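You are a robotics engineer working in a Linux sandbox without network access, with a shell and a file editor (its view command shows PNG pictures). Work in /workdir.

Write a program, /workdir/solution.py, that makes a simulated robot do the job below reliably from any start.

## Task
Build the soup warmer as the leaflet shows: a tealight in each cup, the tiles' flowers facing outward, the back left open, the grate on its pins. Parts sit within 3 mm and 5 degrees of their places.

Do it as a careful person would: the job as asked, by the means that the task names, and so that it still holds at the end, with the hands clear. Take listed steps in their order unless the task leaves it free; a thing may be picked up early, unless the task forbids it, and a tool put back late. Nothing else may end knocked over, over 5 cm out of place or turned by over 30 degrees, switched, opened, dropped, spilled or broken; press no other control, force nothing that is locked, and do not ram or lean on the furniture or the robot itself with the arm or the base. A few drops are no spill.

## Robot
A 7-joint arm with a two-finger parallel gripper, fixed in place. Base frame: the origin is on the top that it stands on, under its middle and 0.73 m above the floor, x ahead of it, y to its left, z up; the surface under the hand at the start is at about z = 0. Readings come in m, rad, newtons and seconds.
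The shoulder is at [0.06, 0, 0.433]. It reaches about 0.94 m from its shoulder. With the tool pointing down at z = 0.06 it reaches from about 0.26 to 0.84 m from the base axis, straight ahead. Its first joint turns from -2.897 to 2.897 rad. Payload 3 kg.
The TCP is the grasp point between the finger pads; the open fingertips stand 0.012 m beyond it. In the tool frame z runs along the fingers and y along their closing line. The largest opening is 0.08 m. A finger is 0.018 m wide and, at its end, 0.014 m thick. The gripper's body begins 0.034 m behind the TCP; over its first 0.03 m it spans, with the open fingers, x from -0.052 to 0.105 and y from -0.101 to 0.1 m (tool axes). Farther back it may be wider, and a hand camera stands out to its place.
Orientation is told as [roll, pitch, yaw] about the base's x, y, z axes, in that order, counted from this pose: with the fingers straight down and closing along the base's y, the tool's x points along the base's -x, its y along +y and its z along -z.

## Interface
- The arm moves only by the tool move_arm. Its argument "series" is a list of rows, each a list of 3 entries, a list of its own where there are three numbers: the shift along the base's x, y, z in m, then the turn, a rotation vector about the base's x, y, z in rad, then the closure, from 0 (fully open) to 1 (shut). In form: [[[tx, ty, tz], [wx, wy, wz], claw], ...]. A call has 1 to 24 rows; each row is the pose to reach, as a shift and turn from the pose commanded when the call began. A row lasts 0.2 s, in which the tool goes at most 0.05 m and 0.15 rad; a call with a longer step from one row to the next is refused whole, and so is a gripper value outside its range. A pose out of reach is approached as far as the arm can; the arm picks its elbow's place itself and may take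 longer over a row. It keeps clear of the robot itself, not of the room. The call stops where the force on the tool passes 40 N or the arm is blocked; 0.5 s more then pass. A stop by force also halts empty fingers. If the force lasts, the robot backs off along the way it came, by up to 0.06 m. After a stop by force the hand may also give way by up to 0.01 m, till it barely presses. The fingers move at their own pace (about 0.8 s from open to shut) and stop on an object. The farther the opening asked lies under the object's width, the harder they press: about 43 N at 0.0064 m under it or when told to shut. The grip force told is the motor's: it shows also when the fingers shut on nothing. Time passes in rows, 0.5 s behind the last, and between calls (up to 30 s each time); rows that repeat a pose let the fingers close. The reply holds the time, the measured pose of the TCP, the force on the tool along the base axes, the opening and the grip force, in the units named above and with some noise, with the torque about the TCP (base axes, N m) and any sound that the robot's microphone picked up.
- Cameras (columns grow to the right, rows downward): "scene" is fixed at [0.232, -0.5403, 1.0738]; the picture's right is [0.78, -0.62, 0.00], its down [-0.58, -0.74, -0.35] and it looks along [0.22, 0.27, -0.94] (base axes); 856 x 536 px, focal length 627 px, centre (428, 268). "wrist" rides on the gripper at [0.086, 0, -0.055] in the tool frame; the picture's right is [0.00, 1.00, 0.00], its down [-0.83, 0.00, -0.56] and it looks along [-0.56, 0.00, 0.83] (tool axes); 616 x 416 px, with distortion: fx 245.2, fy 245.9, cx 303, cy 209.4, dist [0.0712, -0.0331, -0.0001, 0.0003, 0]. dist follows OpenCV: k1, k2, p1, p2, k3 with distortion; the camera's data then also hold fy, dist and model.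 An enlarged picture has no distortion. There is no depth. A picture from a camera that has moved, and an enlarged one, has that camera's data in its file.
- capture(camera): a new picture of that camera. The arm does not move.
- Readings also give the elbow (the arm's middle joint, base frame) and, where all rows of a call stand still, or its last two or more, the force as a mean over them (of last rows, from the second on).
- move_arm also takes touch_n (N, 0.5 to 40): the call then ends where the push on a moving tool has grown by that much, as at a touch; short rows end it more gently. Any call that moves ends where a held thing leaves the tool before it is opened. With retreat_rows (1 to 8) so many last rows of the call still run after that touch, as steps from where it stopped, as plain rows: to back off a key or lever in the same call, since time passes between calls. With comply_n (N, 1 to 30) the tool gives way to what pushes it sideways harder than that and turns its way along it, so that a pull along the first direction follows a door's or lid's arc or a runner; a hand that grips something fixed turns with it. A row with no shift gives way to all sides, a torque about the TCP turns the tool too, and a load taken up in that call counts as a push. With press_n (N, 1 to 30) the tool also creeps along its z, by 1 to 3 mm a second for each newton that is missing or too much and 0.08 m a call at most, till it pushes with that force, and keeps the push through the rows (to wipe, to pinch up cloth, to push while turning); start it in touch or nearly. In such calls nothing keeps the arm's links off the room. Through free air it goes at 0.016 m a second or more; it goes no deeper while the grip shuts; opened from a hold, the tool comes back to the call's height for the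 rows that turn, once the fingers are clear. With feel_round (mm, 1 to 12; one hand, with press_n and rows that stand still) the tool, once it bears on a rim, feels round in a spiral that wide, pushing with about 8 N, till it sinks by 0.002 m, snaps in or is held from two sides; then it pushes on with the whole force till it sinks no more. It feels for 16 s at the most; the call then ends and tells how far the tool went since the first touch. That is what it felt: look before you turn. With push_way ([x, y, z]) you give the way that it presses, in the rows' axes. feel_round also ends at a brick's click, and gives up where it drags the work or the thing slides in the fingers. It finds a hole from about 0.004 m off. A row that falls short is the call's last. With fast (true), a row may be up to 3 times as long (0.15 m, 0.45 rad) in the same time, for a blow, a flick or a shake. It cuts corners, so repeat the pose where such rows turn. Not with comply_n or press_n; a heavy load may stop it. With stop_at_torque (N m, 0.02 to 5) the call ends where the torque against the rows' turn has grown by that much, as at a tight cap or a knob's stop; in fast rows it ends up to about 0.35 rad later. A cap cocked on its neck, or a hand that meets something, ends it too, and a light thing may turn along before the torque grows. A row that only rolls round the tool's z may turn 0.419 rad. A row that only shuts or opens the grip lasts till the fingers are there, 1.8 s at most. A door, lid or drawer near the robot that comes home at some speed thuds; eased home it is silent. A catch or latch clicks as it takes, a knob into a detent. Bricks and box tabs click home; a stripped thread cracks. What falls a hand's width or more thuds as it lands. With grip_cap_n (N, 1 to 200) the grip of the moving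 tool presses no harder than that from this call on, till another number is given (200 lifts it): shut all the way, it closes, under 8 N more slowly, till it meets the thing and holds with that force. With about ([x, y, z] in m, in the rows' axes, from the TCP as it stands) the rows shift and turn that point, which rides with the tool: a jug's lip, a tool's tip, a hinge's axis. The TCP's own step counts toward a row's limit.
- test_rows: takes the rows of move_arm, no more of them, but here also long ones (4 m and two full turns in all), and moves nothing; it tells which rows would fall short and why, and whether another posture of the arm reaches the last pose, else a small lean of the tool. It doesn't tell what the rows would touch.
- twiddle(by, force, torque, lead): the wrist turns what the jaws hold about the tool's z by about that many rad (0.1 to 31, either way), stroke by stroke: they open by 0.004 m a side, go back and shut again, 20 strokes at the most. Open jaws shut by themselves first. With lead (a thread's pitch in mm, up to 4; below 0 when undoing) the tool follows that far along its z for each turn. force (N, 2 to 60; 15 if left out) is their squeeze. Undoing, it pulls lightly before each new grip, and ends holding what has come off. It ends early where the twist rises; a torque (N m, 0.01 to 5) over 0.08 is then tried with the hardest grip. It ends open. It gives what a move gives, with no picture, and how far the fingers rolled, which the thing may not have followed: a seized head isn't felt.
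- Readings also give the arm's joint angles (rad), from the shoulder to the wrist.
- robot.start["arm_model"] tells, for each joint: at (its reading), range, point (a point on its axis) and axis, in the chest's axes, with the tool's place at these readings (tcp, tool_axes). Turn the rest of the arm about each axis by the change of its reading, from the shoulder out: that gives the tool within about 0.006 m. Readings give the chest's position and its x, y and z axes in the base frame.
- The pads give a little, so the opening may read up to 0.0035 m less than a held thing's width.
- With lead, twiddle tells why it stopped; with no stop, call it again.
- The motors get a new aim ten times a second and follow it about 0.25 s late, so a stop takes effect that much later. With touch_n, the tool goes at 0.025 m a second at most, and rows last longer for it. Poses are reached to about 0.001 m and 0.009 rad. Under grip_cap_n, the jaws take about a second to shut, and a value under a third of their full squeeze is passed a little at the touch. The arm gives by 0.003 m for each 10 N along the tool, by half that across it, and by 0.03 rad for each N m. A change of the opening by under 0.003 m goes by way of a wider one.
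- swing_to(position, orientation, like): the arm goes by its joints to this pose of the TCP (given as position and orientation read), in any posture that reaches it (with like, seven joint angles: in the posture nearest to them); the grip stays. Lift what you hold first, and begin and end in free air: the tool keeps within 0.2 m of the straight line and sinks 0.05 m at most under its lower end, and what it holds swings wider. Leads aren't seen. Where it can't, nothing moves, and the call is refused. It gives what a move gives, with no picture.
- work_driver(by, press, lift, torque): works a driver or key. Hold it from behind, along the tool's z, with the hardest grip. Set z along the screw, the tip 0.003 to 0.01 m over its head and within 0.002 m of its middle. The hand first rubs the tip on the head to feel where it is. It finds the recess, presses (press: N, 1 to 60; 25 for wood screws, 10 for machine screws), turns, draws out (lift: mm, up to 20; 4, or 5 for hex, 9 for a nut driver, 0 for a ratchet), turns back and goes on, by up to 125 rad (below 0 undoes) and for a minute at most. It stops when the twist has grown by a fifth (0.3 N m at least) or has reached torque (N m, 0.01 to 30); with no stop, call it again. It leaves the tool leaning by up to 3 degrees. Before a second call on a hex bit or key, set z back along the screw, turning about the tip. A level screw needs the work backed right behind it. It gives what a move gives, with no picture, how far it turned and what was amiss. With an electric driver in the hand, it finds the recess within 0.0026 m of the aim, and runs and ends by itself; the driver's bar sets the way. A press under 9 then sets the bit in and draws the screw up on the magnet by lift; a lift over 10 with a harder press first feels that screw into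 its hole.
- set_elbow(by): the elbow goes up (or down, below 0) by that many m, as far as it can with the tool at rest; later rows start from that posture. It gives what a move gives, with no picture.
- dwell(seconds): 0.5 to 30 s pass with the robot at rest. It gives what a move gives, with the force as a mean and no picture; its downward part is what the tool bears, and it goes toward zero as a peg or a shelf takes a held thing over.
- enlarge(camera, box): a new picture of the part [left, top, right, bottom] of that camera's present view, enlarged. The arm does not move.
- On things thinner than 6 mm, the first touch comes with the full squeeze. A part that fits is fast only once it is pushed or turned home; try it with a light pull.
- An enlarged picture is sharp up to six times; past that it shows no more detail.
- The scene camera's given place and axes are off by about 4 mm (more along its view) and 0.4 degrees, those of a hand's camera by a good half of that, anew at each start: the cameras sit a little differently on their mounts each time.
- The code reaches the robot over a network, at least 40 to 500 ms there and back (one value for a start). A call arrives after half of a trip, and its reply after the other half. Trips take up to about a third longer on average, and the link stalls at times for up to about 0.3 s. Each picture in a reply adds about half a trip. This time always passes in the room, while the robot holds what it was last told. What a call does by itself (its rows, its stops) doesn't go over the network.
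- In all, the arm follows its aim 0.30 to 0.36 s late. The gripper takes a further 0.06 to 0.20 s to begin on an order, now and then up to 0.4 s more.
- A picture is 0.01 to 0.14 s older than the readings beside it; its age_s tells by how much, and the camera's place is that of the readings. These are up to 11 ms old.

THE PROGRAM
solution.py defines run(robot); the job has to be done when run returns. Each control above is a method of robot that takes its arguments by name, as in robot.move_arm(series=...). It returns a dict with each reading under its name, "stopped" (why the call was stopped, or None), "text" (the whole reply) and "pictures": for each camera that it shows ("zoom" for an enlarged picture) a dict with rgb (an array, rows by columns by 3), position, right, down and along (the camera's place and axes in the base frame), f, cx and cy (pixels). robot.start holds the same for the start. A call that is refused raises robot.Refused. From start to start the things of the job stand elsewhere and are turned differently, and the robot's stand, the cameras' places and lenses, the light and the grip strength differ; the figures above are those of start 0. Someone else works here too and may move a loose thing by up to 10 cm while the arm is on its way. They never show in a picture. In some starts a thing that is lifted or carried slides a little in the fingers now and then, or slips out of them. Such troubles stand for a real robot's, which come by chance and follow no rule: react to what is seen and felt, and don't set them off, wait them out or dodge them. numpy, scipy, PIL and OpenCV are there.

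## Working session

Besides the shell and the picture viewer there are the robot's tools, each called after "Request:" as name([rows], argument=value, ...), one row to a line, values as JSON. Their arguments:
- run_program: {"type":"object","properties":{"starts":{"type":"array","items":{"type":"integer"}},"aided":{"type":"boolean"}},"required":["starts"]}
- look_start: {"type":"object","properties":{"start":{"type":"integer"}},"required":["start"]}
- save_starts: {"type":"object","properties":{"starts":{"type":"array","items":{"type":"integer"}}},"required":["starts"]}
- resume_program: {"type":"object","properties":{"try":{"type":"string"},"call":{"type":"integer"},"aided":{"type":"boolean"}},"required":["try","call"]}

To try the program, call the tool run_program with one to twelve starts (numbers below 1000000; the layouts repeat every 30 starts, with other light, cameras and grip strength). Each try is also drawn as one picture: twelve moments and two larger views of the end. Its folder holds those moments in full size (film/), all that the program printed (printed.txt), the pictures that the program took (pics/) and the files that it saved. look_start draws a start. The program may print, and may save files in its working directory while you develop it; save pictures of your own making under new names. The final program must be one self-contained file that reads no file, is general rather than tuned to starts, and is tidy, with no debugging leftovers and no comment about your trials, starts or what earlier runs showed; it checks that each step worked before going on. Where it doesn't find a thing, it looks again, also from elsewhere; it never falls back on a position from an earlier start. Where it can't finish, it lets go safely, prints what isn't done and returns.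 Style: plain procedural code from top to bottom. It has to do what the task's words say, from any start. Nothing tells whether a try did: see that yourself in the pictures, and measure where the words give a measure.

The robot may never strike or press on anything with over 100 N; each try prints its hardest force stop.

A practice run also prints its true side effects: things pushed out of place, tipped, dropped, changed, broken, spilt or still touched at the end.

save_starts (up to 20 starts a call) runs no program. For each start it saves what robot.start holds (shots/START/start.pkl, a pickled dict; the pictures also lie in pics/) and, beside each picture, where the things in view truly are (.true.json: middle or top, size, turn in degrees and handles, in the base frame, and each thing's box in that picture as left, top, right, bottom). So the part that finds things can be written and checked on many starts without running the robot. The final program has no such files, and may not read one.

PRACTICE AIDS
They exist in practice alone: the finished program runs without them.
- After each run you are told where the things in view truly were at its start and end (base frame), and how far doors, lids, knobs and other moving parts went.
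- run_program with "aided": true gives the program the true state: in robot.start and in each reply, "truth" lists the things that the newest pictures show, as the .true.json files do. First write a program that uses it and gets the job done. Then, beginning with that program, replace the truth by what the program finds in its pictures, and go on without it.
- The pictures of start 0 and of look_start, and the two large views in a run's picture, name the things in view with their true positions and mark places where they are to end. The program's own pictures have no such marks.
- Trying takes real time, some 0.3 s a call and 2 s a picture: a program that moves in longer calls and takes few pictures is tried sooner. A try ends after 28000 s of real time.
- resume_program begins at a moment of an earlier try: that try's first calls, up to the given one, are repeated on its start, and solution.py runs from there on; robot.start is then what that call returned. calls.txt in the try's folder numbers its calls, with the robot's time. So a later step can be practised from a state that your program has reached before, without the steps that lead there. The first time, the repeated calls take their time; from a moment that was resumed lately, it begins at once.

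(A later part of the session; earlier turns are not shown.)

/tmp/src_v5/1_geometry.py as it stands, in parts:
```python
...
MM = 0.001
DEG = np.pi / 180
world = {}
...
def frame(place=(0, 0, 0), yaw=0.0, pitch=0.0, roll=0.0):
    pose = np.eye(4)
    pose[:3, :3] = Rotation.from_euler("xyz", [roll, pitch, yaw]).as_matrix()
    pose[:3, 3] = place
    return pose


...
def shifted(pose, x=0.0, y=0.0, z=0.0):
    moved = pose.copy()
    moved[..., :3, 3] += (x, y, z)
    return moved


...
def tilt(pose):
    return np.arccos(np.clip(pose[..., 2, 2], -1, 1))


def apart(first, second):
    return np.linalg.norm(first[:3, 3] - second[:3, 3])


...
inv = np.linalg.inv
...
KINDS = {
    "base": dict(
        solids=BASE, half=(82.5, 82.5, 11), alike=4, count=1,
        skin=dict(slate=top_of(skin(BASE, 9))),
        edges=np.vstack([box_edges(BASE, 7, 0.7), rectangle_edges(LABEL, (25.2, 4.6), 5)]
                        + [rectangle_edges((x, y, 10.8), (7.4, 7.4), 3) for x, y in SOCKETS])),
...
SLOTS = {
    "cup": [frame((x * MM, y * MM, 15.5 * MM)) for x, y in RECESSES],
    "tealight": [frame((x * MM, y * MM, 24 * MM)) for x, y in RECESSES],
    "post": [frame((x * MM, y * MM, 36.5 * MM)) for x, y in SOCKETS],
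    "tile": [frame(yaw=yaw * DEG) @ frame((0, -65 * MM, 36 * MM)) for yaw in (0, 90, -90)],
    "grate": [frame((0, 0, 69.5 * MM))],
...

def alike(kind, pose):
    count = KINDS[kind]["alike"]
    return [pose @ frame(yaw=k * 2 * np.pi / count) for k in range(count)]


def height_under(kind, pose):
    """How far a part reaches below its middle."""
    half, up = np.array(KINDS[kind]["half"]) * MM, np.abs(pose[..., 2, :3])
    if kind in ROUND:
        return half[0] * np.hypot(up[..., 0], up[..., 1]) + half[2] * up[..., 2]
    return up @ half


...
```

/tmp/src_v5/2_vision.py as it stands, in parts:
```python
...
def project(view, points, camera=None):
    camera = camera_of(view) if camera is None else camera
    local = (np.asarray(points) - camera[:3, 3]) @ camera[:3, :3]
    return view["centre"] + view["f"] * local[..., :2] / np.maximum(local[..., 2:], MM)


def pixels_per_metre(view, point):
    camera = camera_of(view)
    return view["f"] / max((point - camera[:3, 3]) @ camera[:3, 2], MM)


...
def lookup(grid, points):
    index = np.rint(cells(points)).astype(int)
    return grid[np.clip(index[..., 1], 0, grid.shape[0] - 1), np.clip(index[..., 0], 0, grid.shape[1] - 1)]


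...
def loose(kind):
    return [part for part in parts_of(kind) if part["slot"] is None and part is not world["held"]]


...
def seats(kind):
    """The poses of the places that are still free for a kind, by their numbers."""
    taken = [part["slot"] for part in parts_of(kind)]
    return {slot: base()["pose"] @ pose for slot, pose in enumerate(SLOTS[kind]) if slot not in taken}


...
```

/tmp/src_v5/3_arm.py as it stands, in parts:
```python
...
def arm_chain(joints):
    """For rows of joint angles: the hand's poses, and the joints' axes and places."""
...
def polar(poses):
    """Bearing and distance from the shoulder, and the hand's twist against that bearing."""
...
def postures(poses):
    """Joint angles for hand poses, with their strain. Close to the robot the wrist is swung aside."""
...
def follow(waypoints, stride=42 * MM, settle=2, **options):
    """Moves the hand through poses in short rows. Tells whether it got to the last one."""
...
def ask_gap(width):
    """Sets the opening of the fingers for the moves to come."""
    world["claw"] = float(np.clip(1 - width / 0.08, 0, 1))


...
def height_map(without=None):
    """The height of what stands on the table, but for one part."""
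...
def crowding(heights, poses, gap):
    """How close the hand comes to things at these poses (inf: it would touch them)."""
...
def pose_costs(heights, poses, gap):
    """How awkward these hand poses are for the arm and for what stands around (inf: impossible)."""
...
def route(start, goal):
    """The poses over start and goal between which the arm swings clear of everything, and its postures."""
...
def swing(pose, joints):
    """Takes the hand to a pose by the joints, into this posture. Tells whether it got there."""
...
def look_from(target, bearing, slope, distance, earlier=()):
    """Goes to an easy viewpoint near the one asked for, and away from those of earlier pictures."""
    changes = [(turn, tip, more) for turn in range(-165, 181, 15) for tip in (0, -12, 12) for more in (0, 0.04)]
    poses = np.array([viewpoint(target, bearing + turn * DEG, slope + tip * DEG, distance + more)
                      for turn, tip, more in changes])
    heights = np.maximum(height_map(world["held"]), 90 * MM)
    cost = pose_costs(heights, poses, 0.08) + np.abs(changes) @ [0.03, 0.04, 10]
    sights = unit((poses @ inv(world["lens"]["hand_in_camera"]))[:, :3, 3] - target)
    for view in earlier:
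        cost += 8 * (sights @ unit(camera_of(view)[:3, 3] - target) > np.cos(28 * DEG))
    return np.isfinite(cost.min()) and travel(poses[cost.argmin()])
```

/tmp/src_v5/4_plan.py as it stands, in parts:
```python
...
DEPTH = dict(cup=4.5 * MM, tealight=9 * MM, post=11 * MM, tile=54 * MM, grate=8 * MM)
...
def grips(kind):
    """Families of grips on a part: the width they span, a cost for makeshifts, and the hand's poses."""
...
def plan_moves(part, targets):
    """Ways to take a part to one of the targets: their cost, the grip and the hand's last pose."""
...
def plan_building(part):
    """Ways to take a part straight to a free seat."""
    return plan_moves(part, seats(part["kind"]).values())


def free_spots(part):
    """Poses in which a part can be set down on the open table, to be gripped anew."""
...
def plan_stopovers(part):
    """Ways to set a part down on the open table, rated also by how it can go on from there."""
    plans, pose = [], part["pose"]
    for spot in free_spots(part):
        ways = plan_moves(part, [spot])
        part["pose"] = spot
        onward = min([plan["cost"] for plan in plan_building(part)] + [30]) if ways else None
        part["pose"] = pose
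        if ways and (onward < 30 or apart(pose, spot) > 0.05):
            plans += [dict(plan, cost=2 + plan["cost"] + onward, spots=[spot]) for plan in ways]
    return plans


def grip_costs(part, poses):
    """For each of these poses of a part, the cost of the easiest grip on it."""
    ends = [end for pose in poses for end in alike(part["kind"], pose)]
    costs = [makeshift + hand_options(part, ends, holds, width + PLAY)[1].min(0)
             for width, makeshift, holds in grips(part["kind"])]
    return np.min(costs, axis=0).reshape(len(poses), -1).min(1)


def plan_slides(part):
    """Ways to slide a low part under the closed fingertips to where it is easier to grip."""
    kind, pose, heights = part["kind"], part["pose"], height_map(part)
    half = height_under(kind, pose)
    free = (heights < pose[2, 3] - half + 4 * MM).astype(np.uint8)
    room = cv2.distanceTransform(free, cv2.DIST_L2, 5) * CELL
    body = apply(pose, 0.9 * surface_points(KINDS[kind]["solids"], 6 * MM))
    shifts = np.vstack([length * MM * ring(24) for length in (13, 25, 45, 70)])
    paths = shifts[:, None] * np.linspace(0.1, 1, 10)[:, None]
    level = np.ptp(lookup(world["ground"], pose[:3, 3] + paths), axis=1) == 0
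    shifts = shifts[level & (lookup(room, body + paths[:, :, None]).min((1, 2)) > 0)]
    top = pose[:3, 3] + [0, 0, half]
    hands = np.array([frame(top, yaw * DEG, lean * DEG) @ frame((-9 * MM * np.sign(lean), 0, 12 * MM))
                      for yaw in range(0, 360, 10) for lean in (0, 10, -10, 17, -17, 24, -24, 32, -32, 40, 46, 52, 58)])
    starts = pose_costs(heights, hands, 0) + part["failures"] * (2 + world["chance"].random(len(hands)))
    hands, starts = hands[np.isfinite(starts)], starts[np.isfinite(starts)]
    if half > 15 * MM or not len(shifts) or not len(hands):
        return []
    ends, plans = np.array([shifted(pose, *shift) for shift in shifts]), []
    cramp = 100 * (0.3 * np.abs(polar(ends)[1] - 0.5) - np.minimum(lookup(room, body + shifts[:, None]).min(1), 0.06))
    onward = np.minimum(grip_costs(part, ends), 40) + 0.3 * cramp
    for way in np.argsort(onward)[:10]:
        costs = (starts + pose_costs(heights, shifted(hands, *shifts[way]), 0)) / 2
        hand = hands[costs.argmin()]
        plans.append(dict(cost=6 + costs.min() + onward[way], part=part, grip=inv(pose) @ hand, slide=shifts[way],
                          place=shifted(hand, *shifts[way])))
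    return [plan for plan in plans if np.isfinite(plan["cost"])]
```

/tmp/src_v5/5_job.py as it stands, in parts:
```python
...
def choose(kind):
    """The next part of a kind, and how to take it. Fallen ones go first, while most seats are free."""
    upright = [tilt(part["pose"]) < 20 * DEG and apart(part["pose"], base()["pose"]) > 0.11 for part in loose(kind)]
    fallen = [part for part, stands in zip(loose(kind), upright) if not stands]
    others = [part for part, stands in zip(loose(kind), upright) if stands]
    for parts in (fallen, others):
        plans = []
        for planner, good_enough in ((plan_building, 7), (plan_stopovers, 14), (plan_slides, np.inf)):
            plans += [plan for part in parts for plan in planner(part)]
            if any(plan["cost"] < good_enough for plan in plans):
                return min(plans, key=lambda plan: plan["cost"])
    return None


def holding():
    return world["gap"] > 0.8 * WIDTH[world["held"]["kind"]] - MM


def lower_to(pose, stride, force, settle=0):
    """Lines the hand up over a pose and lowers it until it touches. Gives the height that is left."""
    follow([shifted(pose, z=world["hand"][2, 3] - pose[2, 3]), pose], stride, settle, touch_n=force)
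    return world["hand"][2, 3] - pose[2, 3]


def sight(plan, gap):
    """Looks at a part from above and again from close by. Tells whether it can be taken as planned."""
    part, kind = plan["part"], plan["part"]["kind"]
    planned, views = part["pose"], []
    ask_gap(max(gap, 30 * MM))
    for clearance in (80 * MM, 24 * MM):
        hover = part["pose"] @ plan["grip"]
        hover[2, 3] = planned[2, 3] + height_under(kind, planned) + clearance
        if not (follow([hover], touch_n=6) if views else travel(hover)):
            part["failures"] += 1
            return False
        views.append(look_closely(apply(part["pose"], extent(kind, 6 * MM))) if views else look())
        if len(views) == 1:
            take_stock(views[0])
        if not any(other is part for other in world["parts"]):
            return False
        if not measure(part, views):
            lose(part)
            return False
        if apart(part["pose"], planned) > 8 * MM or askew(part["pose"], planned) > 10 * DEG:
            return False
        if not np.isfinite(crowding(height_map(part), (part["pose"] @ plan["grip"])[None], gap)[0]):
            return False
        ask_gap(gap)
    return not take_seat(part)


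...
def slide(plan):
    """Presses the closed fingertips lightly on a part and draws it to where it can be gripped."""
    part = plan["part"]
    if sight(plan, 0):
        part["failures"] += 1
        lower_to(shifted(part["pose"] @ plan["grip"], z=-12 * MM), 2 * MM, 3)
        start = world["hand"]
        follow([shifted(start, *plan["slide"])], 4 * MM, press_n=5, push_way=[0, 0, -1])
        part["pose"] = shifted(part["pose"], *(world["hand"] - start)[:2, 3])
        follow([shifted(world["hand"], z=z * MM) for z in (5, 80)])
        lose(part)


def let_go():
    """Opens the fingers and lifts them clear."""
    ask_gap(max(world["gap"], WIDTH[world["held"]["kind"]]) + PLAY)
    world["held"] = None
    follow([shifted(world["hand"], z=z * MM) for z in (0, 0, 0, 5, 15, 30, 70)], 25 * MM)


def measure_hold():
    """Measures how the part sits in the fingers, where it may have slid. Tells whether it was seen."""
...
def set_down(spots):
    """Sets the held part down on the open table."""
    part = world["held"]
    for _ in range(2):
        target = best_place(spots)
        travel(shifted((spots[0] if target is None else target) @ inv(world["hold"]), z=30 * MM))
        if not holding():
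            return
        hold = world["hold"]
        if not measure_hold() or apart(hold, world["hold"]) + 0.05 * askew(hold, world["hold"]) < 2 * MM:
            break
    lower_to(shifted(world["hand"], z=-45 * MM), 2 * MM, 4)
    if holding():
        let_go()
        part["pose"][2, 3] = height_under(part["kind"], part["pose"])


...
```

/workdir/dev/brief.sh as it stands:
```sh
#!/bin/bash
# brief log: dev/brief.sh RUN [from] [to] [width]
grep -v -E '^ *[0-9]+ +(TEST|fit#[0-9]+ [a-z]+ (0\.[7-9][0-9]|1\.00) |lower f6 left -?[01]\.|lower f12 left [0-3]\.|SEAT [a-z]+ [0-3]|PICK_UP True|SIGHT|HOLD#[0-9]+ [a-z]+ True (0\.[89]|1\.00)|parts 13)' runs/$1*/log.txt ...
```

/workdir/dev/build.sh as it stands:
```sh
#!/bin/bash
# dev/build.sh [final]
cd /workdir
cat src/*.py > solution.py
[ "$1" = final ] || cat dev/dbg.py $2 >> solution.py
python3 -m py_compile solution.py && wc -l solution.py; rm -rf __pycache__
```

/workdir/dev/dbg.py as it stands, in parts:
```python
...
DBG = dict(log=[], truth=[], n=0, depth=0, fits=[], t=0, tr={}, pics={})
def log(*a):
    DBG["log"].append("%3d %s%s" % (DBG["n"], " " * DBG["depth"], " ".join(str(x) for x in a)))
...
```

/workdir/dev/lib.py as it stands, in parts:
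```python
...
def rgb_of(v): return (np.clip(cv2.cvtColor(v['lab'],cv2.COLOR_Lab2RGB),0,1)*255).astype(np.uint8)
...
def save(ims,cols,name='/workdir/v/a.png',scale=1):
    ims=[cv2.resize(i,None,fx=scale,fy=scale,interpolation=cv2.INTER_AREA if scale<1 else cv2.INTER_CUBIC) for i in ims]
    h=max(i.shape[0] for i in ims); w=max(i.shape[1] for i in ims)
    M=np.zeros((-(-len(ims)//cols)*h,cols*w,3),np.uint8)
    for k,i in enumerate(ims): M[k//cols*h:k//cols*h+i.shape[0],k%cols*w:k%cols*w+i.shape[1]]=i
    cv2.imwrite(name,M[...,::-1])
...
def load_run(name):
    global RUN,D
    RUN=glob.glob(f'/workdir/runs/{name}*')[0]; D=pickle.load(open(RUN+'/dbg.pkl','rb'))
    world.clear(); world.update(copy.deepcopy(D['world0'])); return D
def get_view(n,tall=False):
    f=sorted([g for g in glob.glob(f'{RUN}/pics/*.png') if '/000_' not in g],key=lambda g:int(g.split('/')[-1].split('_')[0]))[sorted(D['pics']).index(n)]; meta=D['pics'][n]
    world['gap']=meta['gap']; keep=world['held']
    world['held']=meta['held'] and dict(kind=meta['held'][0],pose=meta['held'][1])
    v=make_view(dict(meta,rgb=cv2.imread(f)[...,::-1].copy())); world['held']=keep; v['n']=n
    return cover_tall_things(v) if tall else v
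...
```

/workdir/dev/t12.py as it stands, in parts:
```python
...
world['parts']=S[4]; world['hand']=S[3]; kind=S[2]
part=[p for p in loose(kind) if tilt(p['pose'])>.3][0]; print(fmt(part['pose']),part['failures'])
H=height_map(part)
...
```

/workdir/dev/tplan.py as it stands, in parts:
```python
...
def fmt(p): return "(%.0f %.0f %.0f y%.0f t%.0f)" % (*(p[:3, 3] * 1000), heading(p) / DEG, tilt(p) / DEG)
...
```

```bash
cd /workdir && python3 - <<'EOF'
s=open('src/4_plan.py').read()
s=s.replace('''    plans, pose = [], part["pose"]
    for spot in free_spots(part):
        ways = plan_moves(part, [spot])
        part["pose"] = spot
        onward = min([plan["cost"] for plan in plan_building(part)] + [30]) if ways else None
        part["pose"] = pose
        if ways and (onward < 30 or apart(pose, spot) > 0.05):
''','''    plans, before = [], dict(part)
    for spot in free_spots(part):
        ways = plan_moves(part, [spot])
        part.update(pose=spot, failures=0)
        onward = min([plan["cost"] for plan in plan_building(part)] + [30]) if ways else None
        part.update(before)
        if ways and (onward < 30 or apart(part["pose"], spot) > 0.05):
''')
a=s.index("    ends, plans = np.array([shifted(pose, *shift)")
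s=s[:a]+'''    ends, plans = np.array([shifted(pose, *shift) for shift in shifts]), []
    onward = grip_costs(part, ends)
    worthwhile = (onward + 4 <= grip_costs(part, [pose])) | (part["failures"] % 3 == 2)
    onward = np.minimum(onward, 40) + 10 * np.abs(polar(ends)[1] - 0.5)
    onward -= 30 * np.minimum(lookup(room, body + shifts[:, None]).min(1), 0.06)
    for way in [way for way in np.argsort(onward) if worthwhile[way]][:10]:
        costs = (starts + pose_costs(heights, shifted(hands, *shifts[way]), 0)) / 2
        hand = hands[costs.argmin()]
        plans.append(dict(cost=costs.min() + onward[way], part=part, grip=inv(pose) @ hand, slide=shifts[way],
                          place=shifted(hand, *shifts[way])))
    return [plan for plan in plans if np.isfinite(plan["cost"])]
'''
open('src/4_plan.py','w').write(s)

s=open('src/5_job.py').read()
a=s.index("    for parts in (fallen, others):"); b=s.index("def holding")
s=s[:a]+'''    for parts in (fallen, others):
        plans = [plan for part in parts for plan in plan_building(part)]
        if all(plan["cost"] > 7 for plan in plans):
            plans += [plan for part in parts for plan in plan_stopovers(part)]
        if all(plan["cost"] > 14 for plan in plans):
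            plans = [plan for part in parts for plan in plan_slides(part)] or plans
        if plans:
            return min(plans, key=lambda plan: plan["cost"])
    return None


'''+s[b:]
s=s.replace('''    world["held"] = None
    follow([shifted(world["hand"], z=z * MM) for z in (0, 0, 0, 5, 15, 30, 70)], 25 * MM)
''','''    world["held"] = None
    for _ in range(2):
        if follow([shifted(world["hand"], z=z * MM) for z in (0, 0, 0, 5, 15, 30, 70)], 25 * MM):
            break
''')
s=s.replace('''        part["pose"][2, 3] = height_under(part["kind"], part["pose"])
''','''        part["pose"][2, 3], part["failures"] = height_under(part["kind"], part["pose"]), 0
''')
open('src/5_job.py','w').write(s)

s=open('src/3_arm.py').read()
s=s.replace('''np.abs(changes) @ [0.03, 0.04, 10]
''','''np.abs(changes) @ [0.03, 0.04, 10]
    cost += 80 * np.maximum(0.33 - polar(poses)[1], 0)
''')
open('src/3_arm.py','w').write(s)
EOF
cat > dev/t13.py <<'EOF'
exec(open('/workdir/dev/tplan.py').read().split("if __name__")[0])
load_run(sys.argv[1]); D0=D
for n in sys.argv[2:]:
    S=[s for s in D0['states'] if s[0]=='choose' and s[1]==int(n)][0]
    world['parts']=S[4]; world['hand']=S[3]; t0=time.time(); r=choose(S[2])
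    print(n, r and "cost %.1f f%d part %s hand %s -> %s %s" % (r["cost"], r['part']['failures'],fmt(r["part"]["pose"]), fmt(r["part"]["pose"] @ r["grip"]), fmt(r["place"]), "SPOT" * ("spots" in r) + "SLIDE" * ("slide" in r)),'%.0fs'%(time.time()-t0))
EOF
python3 dev/t13.py 016_start100 97 111 130 143 158; dev/brief.sh 016_start100 228 500 170 | grep -E "CHOOSE|passed|blocked" | tail -8
```

```text
97 cost 9.5 f0 part (266 -90 9 y-126 t90) hand (264 -88 34 y-40 t24) -> (214 -138 34 y-40 t24) SLIDE 15s
111 cost 10.1 f1 part (229 -127 10 y-129 t90) hand (228 -125 35 y-70 t32) -> (207 -138 35 y-70 t32) SLIDE 21s
130 cost 9.5 f2 part (212 -142 9 y-129 t90) hand (212 -141 34 y-60 t32) -> (224 -144 34 y-60 t32) SLIDE 22s
143 cost 18.3 f3 part (225 -145 10 y-129 t90) hand (227 -147 17 y-39 t26) -> (532 -44 17 y-130 t26) SPOT 16s
158 cost 21.4 f4 part (218 -138 10 y-128 t90) hand (221 -141 17 y-38 t33) -> (536 -45 17 y-60 t33) SPOT 18s
326 CHOOSE post cost 30.9 part (173.5 -175.3 9.7 y-129.0 t90.1) hand (174.3 -175.6 34.7 y-20.0 t40.0) -> (186.9 -179.0 34.7 y-20.0 t40.0) SLIDE
339 CHOOSE post cost 27.2 part (186.2 -178.4 10.0 y-128.7 t90.0) hand (185.0 -178.2 35.0 y-10.0 t32.0) -> (220.0 -238.8 35.0 y-10.0 t32.0) SLIDE
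354 CHOOSE post cost 26.3 part (214.2 -229.4 10.0 y-127.7 t90.0) hand (216.6 -223.0 33.4 y-110.0 t10.0) -> (266.1 -272.5 33.4 y-110.0 t10.0) SLIDE
362 MOVE {'press_n': 5, 'push_way': [0, 0, -1]} z33.6 F [0.0, -0.6, 0.1] gap 0.0 stops so far: 4, the hardest at 40 N / stopped in row 5: the force on the tool passed its
368 CHOOSE post cost 27.8 part (218.5 -235.4 9.9 y-127.7 t90.0) hand (222.9 -230.2 33.4 y-130.0 t10.0) -> (272.4 -279.7 33.4 y-130.0 t10.0) SLIDE
383 CHOOSE post cost 28.0 part (230.1 -248.9 10.0 y-127.8 t90.0) hand (228.8 -249.1 35.0 y10.0 t32.0) -> (278.3 -298.6 35.0 y10.0 t32.0) SLIDE
398 CHOOSE post cost 27.2 part (275.7 -295.5 9.5 y64.2 t90.0) hand (272.3 -301.3 32.9 y-120.0 t10.0) -> (321.8 -350.8 32.9 y-120.0 t10.0) SLIDE
405 MOVE {'press_n': 5, 'push_way': [0, 0, -1]} z33.6 F [0.1, -0.6, 0.2] gap 0.0002 stops so far: 5, the hardest at 40 N / stopped in row 3: the force on the tool passed 
```

```bash
cd /workdir && python3 - <<'EOF'
s=open('src/5_job.py').read()
s=s.replace('''        part["failures"] += 1
        lower_to(shifted(part["pose"] @ plan["grip"], z=-12 * MM), 2 * MM, 3)
        start = world["hand"]
        follow([shifted(start, *plan["slide"])], 4 * MM, press_n=5, push_way=[0, 0, -1])
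''','''        lower_to(shifted(part["pose"] @ plan["grip"], z=-12 * MM), 2 * MM, 3)
        start = world["hand"]
        arrived = follow([shifted(start, *plan["slide"])], 4 * MM, press_n=5, push_way=[0, 0, -1])
        part["failures"] = 0 if arrived else part["failures"] + 1
''')
open('src/5_job.py','w').write(s)
EOF
for f in runs/01[2-6]*/log.txt; do grep -H -i -E "thud|leav|left the|slip|sound" $f | sed -E 's/ F \[.*gap/ gap/; s#runs/##; s#/log.txt##' | cut -c1-170; done | head -30
```

```text
012_start46:219  MOVE {} z142.1 gap 0.0 stopped: the held thing left the tool
012_start54:136  MOVE {} z73.7 gap 0.08 mean force: [0.2, -0.3, 0.37] / heard: thud, thud / stops so far: 1, the hardest at 40 N
013_start77:415   MOVE {} z84.0 gap 0.0 stopped in row 6: the held thing left the tool
013_start84:141   MOVE {} z124.1 gap 0.0 stopped in row 5: the held thing left the tool
```

```bash
cd /workdir && cat > dev/drop.py <<'EOF'

# ---- practice only: open the fingers on the way, to get tumbled parts to recover
TODO = dict(DROPS)
for _k in SKIP: SLOTS[_k] = []
_put_in = put_in
def put_in(plan):
    kind = plan["part"]["kind"]
    if TODO.get(kind, 0) > 0 and plan["part"]["failures"] <= 1 and tilt(plan["part"]["pose"]) < 0.3 and not plan["part"].get("dropped") and len(seats(kind)) not in DBG.setdefault("did", {}).setdefault(kind, []):
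        DBG["did"][kind].append(len(seats(kind)))
        TODO[kind] -= 1
        rng = np.random.default_rng(int(DBG["t"] * 100))
        (first, last), joints = route(world["hand"], shifted(plan["place"], z=DEPTH[kind] + 40 * MM))
        share = rng.uniform(-0.35, 0.6)
        follow([shifted(world["hand"], z=(first[2, 3] - world["hand"][2, 3]) * min(1, 1 + 1.5 * share))], settle=0)
        if share > 0:
            k = int(share * 36); swing(arm_chain(joints[k:k + 1])[0][0], joints[k])
        ask_gap(world["gap"] + 5 * MM)
        way = frame(yaw=rng.uniform(0, 6.3))[:3, 0] * rng.uniform(0.01, 0.07)
        follow([shifted(world["hand"], *way * s) for s in (0.3, 0.7, 1)])
        ask_gap(0); follow([world["hand"]])
        log("DROPPED", kind, "%.2f" % share, fmt(world["hand"]))
        if not holding(): return
    return _put_in(plan)
EOF
(echo 'DROPS = dict(tile=2, post=1, grate=1); SKIP = ("cup", "tealight")'; cat dev/drop.py) > /tmp/x.py; dev/build.sh debug /tmp/x.py; grep -n "SLOTS" src/*.py | cut -c1-140
```

```text
1756 solution.py
src/1_geometry.py:244:SLOTS = {
src/2_vision.py:490:    return {slot: base()["pose"] @ pose for slot, pose in enumerate(SLOTS[kind]) if slot not in taken}
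src/5_job.py:320:        kind = next((kind for kind in SLOTS if seats(kind)), None)
src/5_job.py:357:    for kind in SLOTS:
src/5_job.py:359:            print(f"Not done: {len(seats(kind))} of {len(SLOTS[kind])} {kind}s are not in place.")
```

Request:
run_program(starts=[62,63,65,69], aided=true)

```text
start 62: the program ran to its end; ended at 537 s after 206 calls; force stops 0; side effects: none; picture: runs/017_start62/film.png
truly, at the start (base frame, m): warmer base middle [0.346, -0.127, 0.011], turned -71.0 degrees; candle cup middle [0.422, -0.286, 0.009], turned -44.0 degrees; tealight middle [0.576, -0.159, 0.016], turned -45.0 degrees; candle cup middle [0.583, -0.272, 0.017], turned -45.0 degrees; tealight middle [0.636, -0.219, 0.016], turned -45.0 degrees; grooved post middle [0.768, -0.233, 0.045], turned -140.0 degrees; grooved post middle [0.52, -0.364, 0.037], turned 90.0 degrees; grooved post middle [0.242, 0.033, 0.045], turned 138.0 degrees; grooved post middle [0.204, -0.045, 0.037], turned -148.0 degrees; flowered tile middle [0.676, -0.179, 0.033], turned -45.0 degrees; flowered tile middle [0.709, -0.147, 0.033], turned -45.0 degrees; flowered tile middle [0.741, -0.114, 0.033], turned -45.0 degrees; pot grate middle [0.29, 0.215, 0.021], turned -48.0 degrees; leaflet middle [0.496, 0.313, 0.133], turned -45.0 degrees; parts board middle [0.651, -0.205, 0.011], turned -45.0 degrees; parts board middle [0.25, 0.192, 0.011], turned -48.0 degrees
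truly, at the end (base frame, m): warmer base middle [0.346, -0.127, 0.011], turned -71.0 degrees; candle cup middle [0.422, -0.286, 0.009], turned -44.0 degrees; tealight middle [0.576, -0.159, 0.016], turned -45.0 degrees; candle cup middle [0.583, -0.272, 0.017], turned -45.0 degrees; tealight middle [0.636, -0.219, 0.016], turned -45.0 degrees; grooved post middle [0.428, -0.168, 0.048], turned -161.0 degrees; grooved post middle [0.387, -0.044, 0.048], turned -161.0 degrees; grooved post middle [0.305, -0.209, 0.048], turned 109.0 degrees; grooved post middle [0.264, -0.085, 0.048], turned -71.0 degrees; flowered tile middle [0.659, -0.196, 0.025], turned -45.0 degrees; flowered tile middle [0.366, -0.189, 0.047], turned 19.0 degrees; flowered tile middle [0.67, -0.153, 0.021], turned -45.0 degrees; pot grate middle [0.29, 0.215, 0.021], turned -48.0 degrees; leaflet middle [0.496, 0.313, 0.133], turned -45.0 degrees
Not done: 2 of 3 tiles are not in place.
Not done: 1 of 1 grates are not in place.

start 63: the program ran to its end; ended at 522 s after 209 calls; force stops 0; side effects: none; picture: runs/017_start63/film.png
truly, at the start (base frame, m): warmer base middle [0.41, 0.014, 0.011], turned -45.0 degrees; candle cup middle [0.4, -0.172, 0.013], turned -57.0 degrees; tealight middle [0.475, -0.143, 0.016], turned -8.0 degrees; candle cup middle [0.432, -0.252, 0.009], turned 112.0 degrees; tealight middle [0.584, -0.23, 0.016], turned -173.0 degrees; grooved post middle [0.587, -0.336, 0.045], turned 27.0 degrees; grooved post middle [0.73, -0.261, 0.037], turned -156.0 degrees; grooved post middle [0.255, 0.078, 0.045], turned 152.0 degrees; grooved post middle [0.315, -0.106, 0.037], turned 97.0 degrees; flowered tile middle [0.641, -0.144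, 0.033], turned -45.0 degrees; flowered tile middle [0.673, -0.111, 0.033], turned -45.0 degrees; flowered tile middle [0.706, -0.079, 0.033], turned -45.0 degrees; pot grate middle [0.282, 0.23, 0.021], turned -45.0 degrees; leaflet middle [0.461, 0.348, 0.133], turned -45.0 degrees; parts board middle [0.243, 0.206, 0.011], turned -45.0 degrees
truly, at the end (base frame, m): warmer base middle [0.41, 0.014, 0.011], turned -45.0 degrees; candle cup middle [0.398, -0.174, 0.013], turned -60.0 degrees; tealight middle [0.472, -0.146, 0.016], turned -8.0 degrees; candle cup middle [0.432, -0.252, 0.009], turned 112.0 degrees; tealight middle [0.581, -0.233, 0.016], turned -173.0 degrees; grooved post middle [0.502, 0.015, 0.048], turned 45.0 degrees; grooved post middle [0.41, -0.078, 0.048], turned 135.0 degrees; grooved post middle [0.319, 0.014, 0.048], turned 135.0 degrees; grooved post middle [0.41, 0.106, 0.048], turned 135.0 degrees; flowered tile middle [0.552, -0.116, 0.01], turned -45.0 degrees; flowered tile middle [0.456, -0.032, 0.047], turned 45.0 degrees; flowered tile middle [0.702, -0.083, 0.033], turned -45.0 degrees; pot grate middle [0.282, 0.23, 0.021], turned -45.0 degrees; leaflet middle [0.461, 0.348, 0.133], turned -45.0 degrees
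Not done: 2 of 3 tiles are not in place.
Not done: 1 of 1 grates are not in place.

start 65: the program ran to its end; ended at 460 s after 196 calls; force stops 0; side effects: none; picture: runs/017_start65/film.png
truly, at the start (base frame, m): warmer base middle [0.446, -0.092, 0.011], turned -45.0 degrees; candle cup middle [0.469, -0.249, 0.013], turned 65.0 degrees; tealight middle [0.583, -0.232, 0.016], turned -46.0 degrees; candle cup middle [0.497, -0.44, 0.009], turned -50.0 degrees; tealight middle [0.662, -0.336, 0.016], turned -120.0 degrees; grooved post middle [0.612, -0.382, 0.045], turned 83.0 degrees; grooved post middle [0.437, -0.335, 0.037], turned -97.0 degrees; grooved post middle [0.208, 0.187, 0.045], turned -73.0 degrees; grooved post middle [0.303, -0.08, 0.037], turned 4.0 degrees; flowered tile middle [0.682, -0.254, 0.033], turned -46.0 degrees; flowered tile middle [0.715, -0.222, 0.033], turned -46.0 degrees; flowered tile middle [0.748, -0.19, 0.033], turned -46.0 degrees; pot grate middle [0.3, 0.138, 0.021], turned -45.0 degrees; parts board middle [0.656, -0.279, 0.011], turned -46.0 degrees
truly, at the end (base frame, m): warmer base middle [0.446, -0.092, 0.011], turned -45.0 degrees; candle cup middle [0.469, -0.249, 0.013], turned 65.0 degrees; tealight middle [0.582, -0.232, 0.016], turned -46.0 degrees; candle cup middle [0.497, -0.44, 0.009], turned -50.0 degrees; tealight middle [0.662, -0.337, 0.016], turned -120.0 degrees; grooved post middle [0.537, -0.092, 0.048], turned 135.0 degrees; grooved post middle [0.354, -0.092, 0.048], turned -45.0 degrees; grooved post middle [0.446, 0.0, 0.048], turned -45.0 degrees; grooved post middle [0.446, -0.183, 0.048], turned -45.0 degrees; flowered tile middle [0.7, -0.242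, 0.029], turned -46.0 degrees; flowered tile middle [0.716, -0.221, 0.033], turned -46.0 degrees; flowered tile middle [0.4, -0.138, 0.047], turned -45.0 degrees; pot grate middle [0.3, 0.138, 0.021], turned -45.0 degrees; leaflet middle [0.496, 0.242, 0.133], turned -45.0 degrees
Not done: 2 of 3 tiles are not in place.
Not done: 1 of 1 grates are not in place.

start 69: the program ran to its end; ended at 608 s after 227 calls; force stops 0; side effects: none; picture: runs/017_start69/film.png
truly, at the start (base frame, m): warmer base middle [0.445, -0.021, 0.011], turned -45.0 degrees; candle cup middle [0.35, -0.263, 0.009], turned 66.0 degrees; tealight middle [0.576, -0.159, 0.016], turned -45.0 degrees; candle cup middle [0.524, -0.329, 0.009], turned -114.0 degrees; tealight middle [0.593, -0.247, 0.016], turned 82.0 degrees; grooved post middle [0.434, -0.223, 0.037], turned -17.0 degrees; grooved post middle [0.81, -0.043, 0.037], turned 99.0 degrees; grooved post middle [0.245, -0.075, 0.037], turned 124.0 degrees; grooved post middle [0.27, 0.068, 0.045], turned -124.0 degrees; flowered tile middle [0.676, -0.179, 0.033], turned -45.0 degrees; flowered tile middle [0.709, -0.147, 0.033], turned -45.0 degrees; flowered tile middle [0.741, -0.114, 0.033], turned -45.0 degrees; pot grate middle [0.3, 0.209, 0.021], turned -45.0 degrees; parts board middle [0.651, -0.205, 0.011], turned -45.0 degrees
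truly, at the end (base frame, m): warmer base middle [0.445, -0.021, 0.011], turned -45.0 degrees; candle cup middle [0.35, -0.263, 0.009], turned 66.0 degrees; tealight middle [0.576, -0.159, 0.016], turned -45.0 degrees; candle cup middle [0.524, -0.329, 0.009], turned -114.0 degrees; tealight middle [0.593, -0.247, 0.016], turned 82.0 degrees; grooved post middle [0.538, -0.021, 0.048], turned 45.0 degrees; grooved post middle [0.354, -0.021, 0.048], turned 135.0 degrees; grooved post middle [0.445, 0.07, 0.048], turned 45.0 degrees; grooved post middle [0.445, -0.113, 0.048], turned -135.0 degrees; flowered tile middle [0.673, -0.151, 0.037], turned -35.0 degrees; flowered tile middle [0.71, -0.146, 0.033], turned -45.0 degrees; flowered tile middle [0.492, -0.067, 0.047], turned 45.0 degrees; pot grate middle [0.3, 0.209, 0.021], turned -45.0 degrees; leaflet middle [0.489, 0.317, 0.133], turned -45.0 degrees
Not done: 2 of 3 tiles are not in place.
Not done: 1 of 1 grates are not in place.
```

```bash
cd /workdir; for r in 62 63 65 69; do echo "== $r"; n=$(grep -m1 "DROPPED tile" runs/017_start$r/log.txt | awk '{print $1}'); dev/brief.sh 017_start$r $n 999 150 | grep -v -E "fit#|LOOK_AROUND|lower|'touch_n': 12" | head -13; done
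```

```text
== 62
124 DROPPED tile -0.32 (696.5 -112.5 99.6 y-44.8 t6.0)
124 LOSE tile (695.4 -111.5 82.7 y-44.8 t0.2)
129 DISCOVER tile [127, 129] ['(658.0 -195.4 25.2 y-45.1 t93.4)E(-1.0 0.6 0.2 y-0 t87)'] doubts []
129 CHOOSE tile cost 0.3 part (707.8 -146.4 33.1 y-45.1 t0.2) hand (708.2 -146.8 49.1 y-45.1 t5.8) -> (367.4 -187.5 63.0 y18.7 t6.0) 
145 CHOOSE tile cost 1.1 part (740.5 -113.7 32.8 y-44.9 t0.2) hand (741.9 -115.2 48.5 y135.1 t19.0) -> (284.1 -148.8 62.7 y108.6 t19.0) 
154 MOVE {} z151.1 F [0.1, -0.2, 0.3] gap 0.009 mean force: [-0.18, -0.04, 0.16] / heard: thud
155 DROPPED tile 0.21 (730.7 -170.4 151.1 y131.4 t19.8)
155 LOSE tile (730.8 -169.9 134.8 y-48.6 t1.5)
160 DISCOVER tile [158, 160] ['(669.8 -152.8 21.3 y-45.2 t61.2)E(-0.2 0.2 0.3 y-0 t62)'] doubts []
160 CHOOSE tile None
160 SURVEY
177 CHOOSE tile None
177 SURVEY
== 63
119 DROPPED tile -0.01 (688.2 -135.6 141.7 y-44.8 t0.2)
119 LOSE tile (686.8 -134.2 125.5 y-44.8 t0.2)
124 DISCOVER tile [122, 124] ['(620.5 -167.4 18.3 y136.4 t110.1)E(-0.5 -0.4 0.3 y-179 t110)'] doubts []
124 CHOOSE tile cost 40.6 part (620.5 -167.4 18.3 y136.4 t110.1) hand (620.5 -167.4 41.1 y-60.0 t0.0) -> (559.9 -132.4 41.1 y-60.0 t0.0) SLIDE
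129 MOVE {'touch_n': 3} z38.3 F [0.0, -1.1, -0.3] gap 0.0 stopped in row 12: touch
130 MOVE {'press_n': 5, 'push_way': [0, 0, -1]} z24.4 F [2.1, -1.4, 6.8] gap 0.0 mean force: [1.55, -1.04, 5.59]
131 LOSE tile (562.2 -132.8 17.4 y133.9 t109.2)
135 DISCOVER tile [133, 135] ['(583.2 -147.8 10.2 y-117.0 t90.1)E(0.2 -0.8 0.2 y-72 t90)'] doubts []
135 CHOOSE tile cost 1.9 part (583.2 -147.8 10.2 y-117.0 t90.1) hand (583.2 -147.8 24.4 y-110.0 t0.0) -> (551.4 -116.0 24.4 y-110.0 t0.0) SLIDE
141 MOVE {'touch_n': 3} z24.5 F [-1.0, -0.3, 0.3] gap 0.0002 stopped in row 10: touch
142 MOVE {'press_n': 5, 'push_way': [0, 0, -1]} z24.5 F [1.4, -1.8, 3.9] gap 0.0002 mean force: [1.36, -1.45, 4.36]
143 LOSE tile (552.3 -117.1 10.1 y115.6 t89.8)
148 DISCOVER tile [146, 148] ['(551.7 -116.1 10.2 y-113.4 t90.1)E(-0.3 -0.1 0.2 y-68 t90)'] doubts []
== 65
117 DROPPED tile -0.14 (713.4 -295.3 124.6 y-45.8 t0.6)
117 LOSE tile (713.9 -295.9 108.1 y-45.8 t0.6)
122 DISCOVER tile [120, 122] ['(716.0 -221.6 32.9 y-45.7 t174.1)E(-0.0 -0.6 -0.1 y0 t6)'] doubts []
122 CHOOSE tile cost 0.2 part (749.1 -190.6 31.8 y-45.5 t0.1) hand (749.0 -190.6 47.8 y-45.5 t0.1) -> (491.6 -138.6 63.0 y45.0 t0.0) 
129 MOVE {} z142.7 F [0.5, 0.7, 0.0] gap 0.0001 stopped in row 5: the held thing left the tool
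130 LOSE tile (491.4 -139.0 140.6 y45.3 t0.2)
135 DISCOVER tile [133, 135] ['(747.4 -189.5 32.3 y-46.0 t0.3)E(0.4 -0.5 -0.7 y-0 t0)'] doubts []
135 CHOOSE tile cost 2.2 part (747.4 -189.5 32.3 y-46.0 t0.3) hand (747.8 -190.1 48.3 y-46.0 t6.2) -> (400.2 -139.1 63.0 y-45.0 t6.0) 
151 CHOOSE tile None
151 SURVEY
167 CHOOSE tile None
167 SURVEY
181 CHOOSE tile None
== 69
156 DROPPED tile 0.18 (688.7 -167.4 144.9 y-30.2 t0.3)
156 LOSE tile (689.0 -167.5 130.1 y-30.2 t0.3)
165 DISCOVER tile [163, 165] ['(709.4 -145.3 32.8 y-45.1 t5.7)E(-0.6 0.7 -0.2 y-0 t5)'] doubts []
165 CHOOSE tile cost 0.2 part (741.1 -114.0 32.3 y-44.9 t0.1) hand (741.1 -114.0 48.3 y-44.9 t0.1) -> (492.0 -67.9 63.0 y45.1 t0.0) 
182 CHOOSE tile None
182 SURVEY
198 CHOOSE tile None
198 SURVEY
212 CHOOSE tile None
212 SURVEY
226 CHOOSE tile None
227 END cpu 136 t 608
```

```bash
cd /workdir && cat > /tmp/a.py <<'EOF'
exec(open('/workdir/dev/lib.py').read())
ims=[]
for run,ns,c in (('017_start62',(158,160),(.67,-.165,.02)),('017_start63',(122,148),(.6,-.15,.02)),('017_start65',(133,135),(.715,-.225,.02)),('017_start69',(163,165),(.69,-.15,.02))):
    load_run(run)
    for n in ns:
        v=get_view(n); u=project(v,np.array(c)); h=.11*pixels_per_metre(v,np.array(c)); sc=400/(2*h)
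        ims.append(cv2.warpAffine(rgb_of(v),np.array([[sc,0,200-sc*u[0]],[0,sc,160-sc*u[1]]]),(400,320),flags=cv2.INTER_CUBIC))
save(ims,4)
EOF
python3 /tmp/a.py; dev/brief.sh 017_start63 148 999 150 | grep -E "CHOOSE" | head -5
```

```text
148 CHOOSE tile cost 0.2 part (670.0 -114.5 32.9 y-44.9 t0.2) hand (670.0 -114.5 48.9 y-44.9 t0.2) -> (456.2 -30.7 63.0 y45.2 t0.0) 
164 CHOOSE tile None
180 CHOOSE tile None
194 CHOOSE tile None
208 CHOOSE tile None
```

View /workdir/v/a.png

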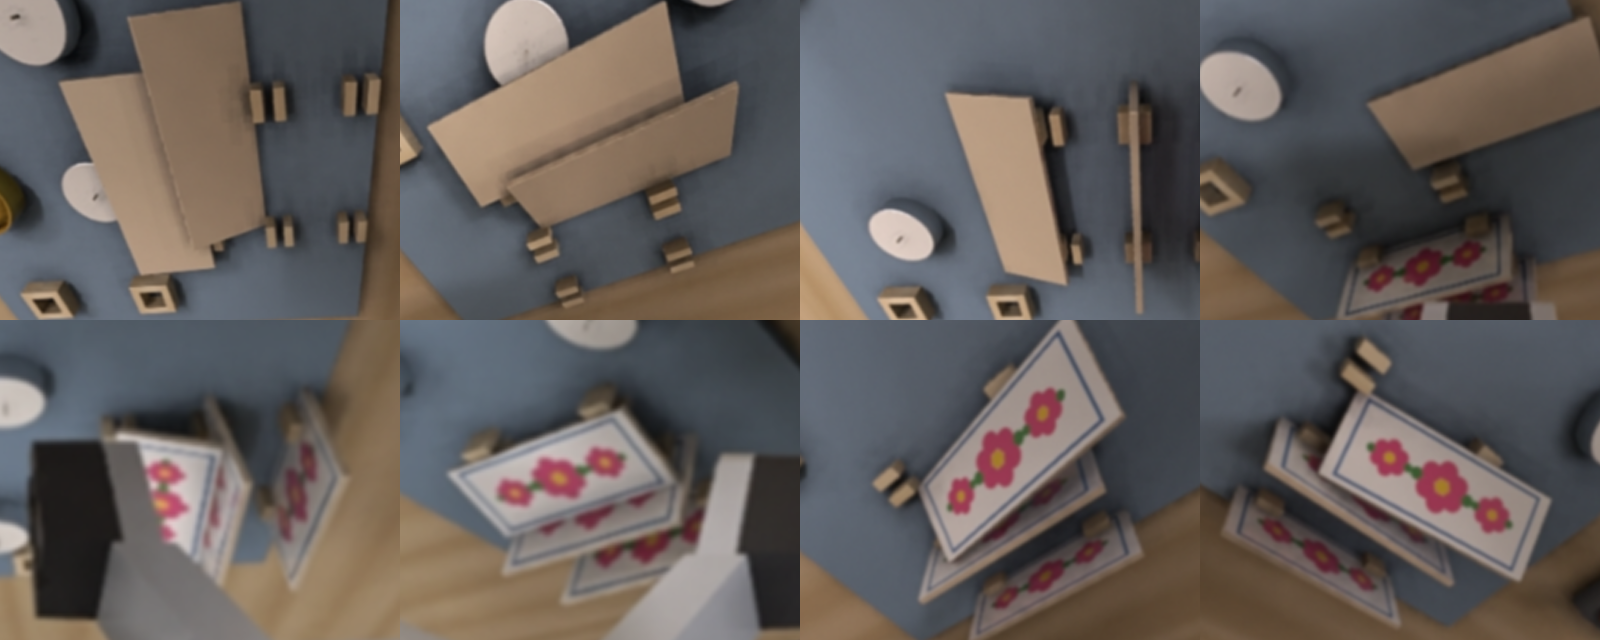

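```bash
cd /workdir && python3 dev/t12.py 017_start63 164 | sed 's/np.float64//g; s/array//g' | cut -c1-200; cat > /tmp/a.py <<'EOF'
exec(open('/workdir/dev/tplan.py').read().split("if __name__")[0])
for run,n in (('017_start63',164),('017_start65',151),('017_start69',182),('017_start62',160)):
    load_run(run)
    S=[s for s in D['states'] if s[0]=='choose' and s[1]==n][0]
    print(run,[fmt(p['pose']) for p in S[4] if p['kind']=='tile' and p['slot'] is None])
EOF
python3 /tmp/a.py
```

```text
(702 -83 33 y-45 t176) 0
0.004 0 18 0
0.05 0 12 0
plan_building []
plan_stopovers []
plan_slides []
017_start63 ['(702 -83 33 y-45 t176)', '(552 -116 10 y-113 t90)']
017_start65 ['(700 -242 30 y-49 t118)', '(716 -222 33 y-46 t174)']
017_start69 ['(672 -151 36 y-26 t43)', '(709 -145 33 y-45 t6)']
017_start62 ['(658 -195 26 y-103 t90)', '(670 -153 21 y-45 t61)']
```

View /workdir/v/a.png

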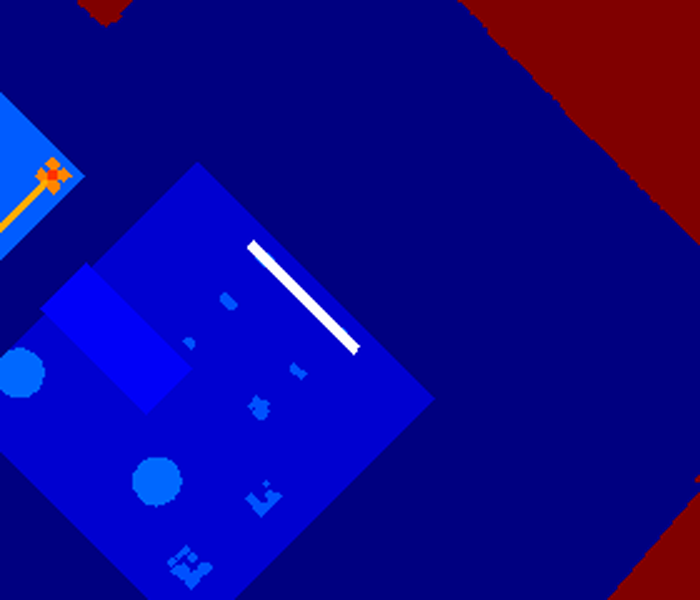

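```bash
cd /workdir && python3 - <<'EOF'
s=open('src/1_geometry.py').read()
s=s.replace('''def alike(kind, pose):
    count = KINDS[kind]["alike"]
''','''def alike(kind, pose):
    """All poses that look like this one. A tile looks the same with its other long edge up."""
    if kind == "tile":
        return [pose, pose @ frame(pitch=np.pi)]
    count = KINDS[kind]["alike"]
''')
open('src/1_geometry.py','w').write(s)
s=open('dev/t12.py').read()
s=s.replace("if tilt(p['pose'])>.3][0]","if .3<tilt(p['pose'])<2.8][int((sys.argv+[0])[3])]")
open('dev/t12.py','w').write(s)
EOF
python3 dev/t12.py 017_start63 164 | sed 's/np.float64//g; s/array//g' | cut -c1-200
```

```text
(552 -116 10 y-113 t90) 0
0.004 0 36 0
0.05 0 24 12
  yaw 135 tilt 12 crowd 0.0 strain 0.0 cost 0.1 col 0.409 [-0.   0.8 -0.2  2.3 -0.  -0.1 -2.5] [False]
  yaw -45 tilt 12 crowd 0.0 strain 0.0 cost 0.1 col 0.415 [-0.4  0.8  0.1  2.1  0.1  0.4  0.4] [False]
  yaw 135 tilt 20 crowd 0.0 strain 0.2 cost 0.4 col 0.397 [ 0.2  0.9 -0.3  2.3  0.  -0.3 -2.4] [False]
  yaw -45 tilt 20 crowd 0.0 strain 0.0 cost 0.2 col 0.426 [-0.4  0.8  0.1  2.   0.1  0.6  0.4] [False]
  yaw 135 tilt 28 crowd 0.0 strain 0.9 cost 1.3 col 0.381 [ 0.4  1.  -0.4  2.4  0.1 -0.4 -2.3] [False]
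  yaw -45 tilt 28 crowd 0.0 strain 0.0 cost 0.5 col 0.438 [-0.4  0.9  0.1  1.9  0.1  0.8  0.3] [False]
  yaw -45 tilt 12 crowd 0.0 strain 0.0 cost 0.1 col 0.415 [-0.4  0.8  0.1  2.1  0.1  0.4  0.4] [False]
  yaw 135 tilt 12 crowd 0.0 strain 0.0 cost 0.1 col 0.409 [-0.   0.8 -0.2  2.3 -0.  -0.1 -2.5] [False]
  yaw -45 tilt 20 crowd 0.0 strain 0.0 cost 0.2 col 0.426 [-0.4  0.8  0.1  2.   0.1  0.6  0.4] [False]
  yaw 135 tilt 20 crowd 0.0 strain 0.2 cost 0.4 col 0.397 [ 0.2  0.9 -0.3  2.3  0.  -0.3 -2.4] [False]
  yaw -45 tilt 28 crowd 0.0 strain 0.0 cost 0.5 col 0.438 [-0.4  0.9  0.1  1.9  0.1  0.8  0.3] [False]
  yaw 135 tilt 28 crowd 0.0 strain 0.9 cost 1.3 col 0.381 [ 0.4  1.  -0.4  2.4  0.1 -0.4 -2.3] [False]
plan_building []
plan_stopovers []
plan_slides []
```

```bash
cd /workdir && cat > dev/t14.py <<'EOF'
exec(open('/workdir/dev/tplan.py').read().split("if __name__")[0])
load_run(sys.argv[1])
S=[s for s in D['states'] if s[0]=='choose' and s[1]==int(sys.argv[2])][0]
world['parts']=S[4]; world['hand']=S[3]; kind=S[2]
part=[p for p in loose(kind) if .3<tilt(p['pose'])<2.8][0]; pose=part['pose']; H=height_map(part)
for spot in free_spots(part):
    ways=plan_moves(part,[spot]); part['pose']=spot; on=plan_building(part); part['pose']=pose
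    print(fmt(spot),[(round(w['cost'],1),fmt(w['place'])) for w in ways],[(round(w['cost'],1),fmt(spot@w['grip']),fmt(w['place'])) for w in on])
    if tilt(spot)>1 and not ways:
        hands=np.array([spot@h for h in grips(kind)[1][2]]); hands=hands[(tilt(hands)<1.5)&(hands[:,2,0]<0)]
        j,s=postures(hands); w=arm_chain(j)[2][:,5]
        print('    ',[(round(tilt(h)/DEG),c,round(a,1),round(z*1000)) for h,c,a,z in zip(hands,crowding(H,hands,.061),s,w[:,2])])
EOF
python3 dev/t14.py 017_start63 164 | sed 's/np.float64//g; s/array//g' | cut -c1-230
```

```text
(434 -404 25 y-47 t0) [] [((0.5), '(435 -405 41 y133 t12)', '(365 -33 63 y135 t12)')]
(434 -404 25 y133 t0) [] [((0.5), '(435 -405 41 y-47 t12)', '(364 61 63 y45 t12)')]
(434 -404 60 y-2 t90) [] [((3.4), '(449 -405 62 y-2 t64)', '(365 62 62 y-135 t26)')]
     []
(434 -404 60 y-2 t90) [] [((3.4), '(449 -405 62 y-2 t64)', '(365 62 62 y-135 t26)')]
     []
(434 -404 60 y88 t90) [] [((4.5), '(435 -389 62 y88 t64)', '(365 62 62 y-135 t26)')]
     []
(434 -404 60 y88 t90) [] [((4.5), '(435 -389 62 y88 t64)', '(365 62 62 y-135 t26)')]
     []
(434 -404 60 y178 t90) [] [((3.2), '(449 -405 62 y-2 t64)', '(366 -34 62 y135 t26)')]
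     []
(434 -404 60 y178 t90) [] [((3.2), '(449 -405 62 y-2 t64)', '(366 -34 62 y135 t26)')]
     []
(434 -404 60 y-92 t90) [] [((4.2), '(435 -389 62 y88 t64)', '(366 -34 62 y135 t26)')]
     []
(434 -404 60 y-92 t90) [] [((4.2), '(435 -389 62 y88 t64)', '(366 -34 62 y135 t26)')]
     []
```

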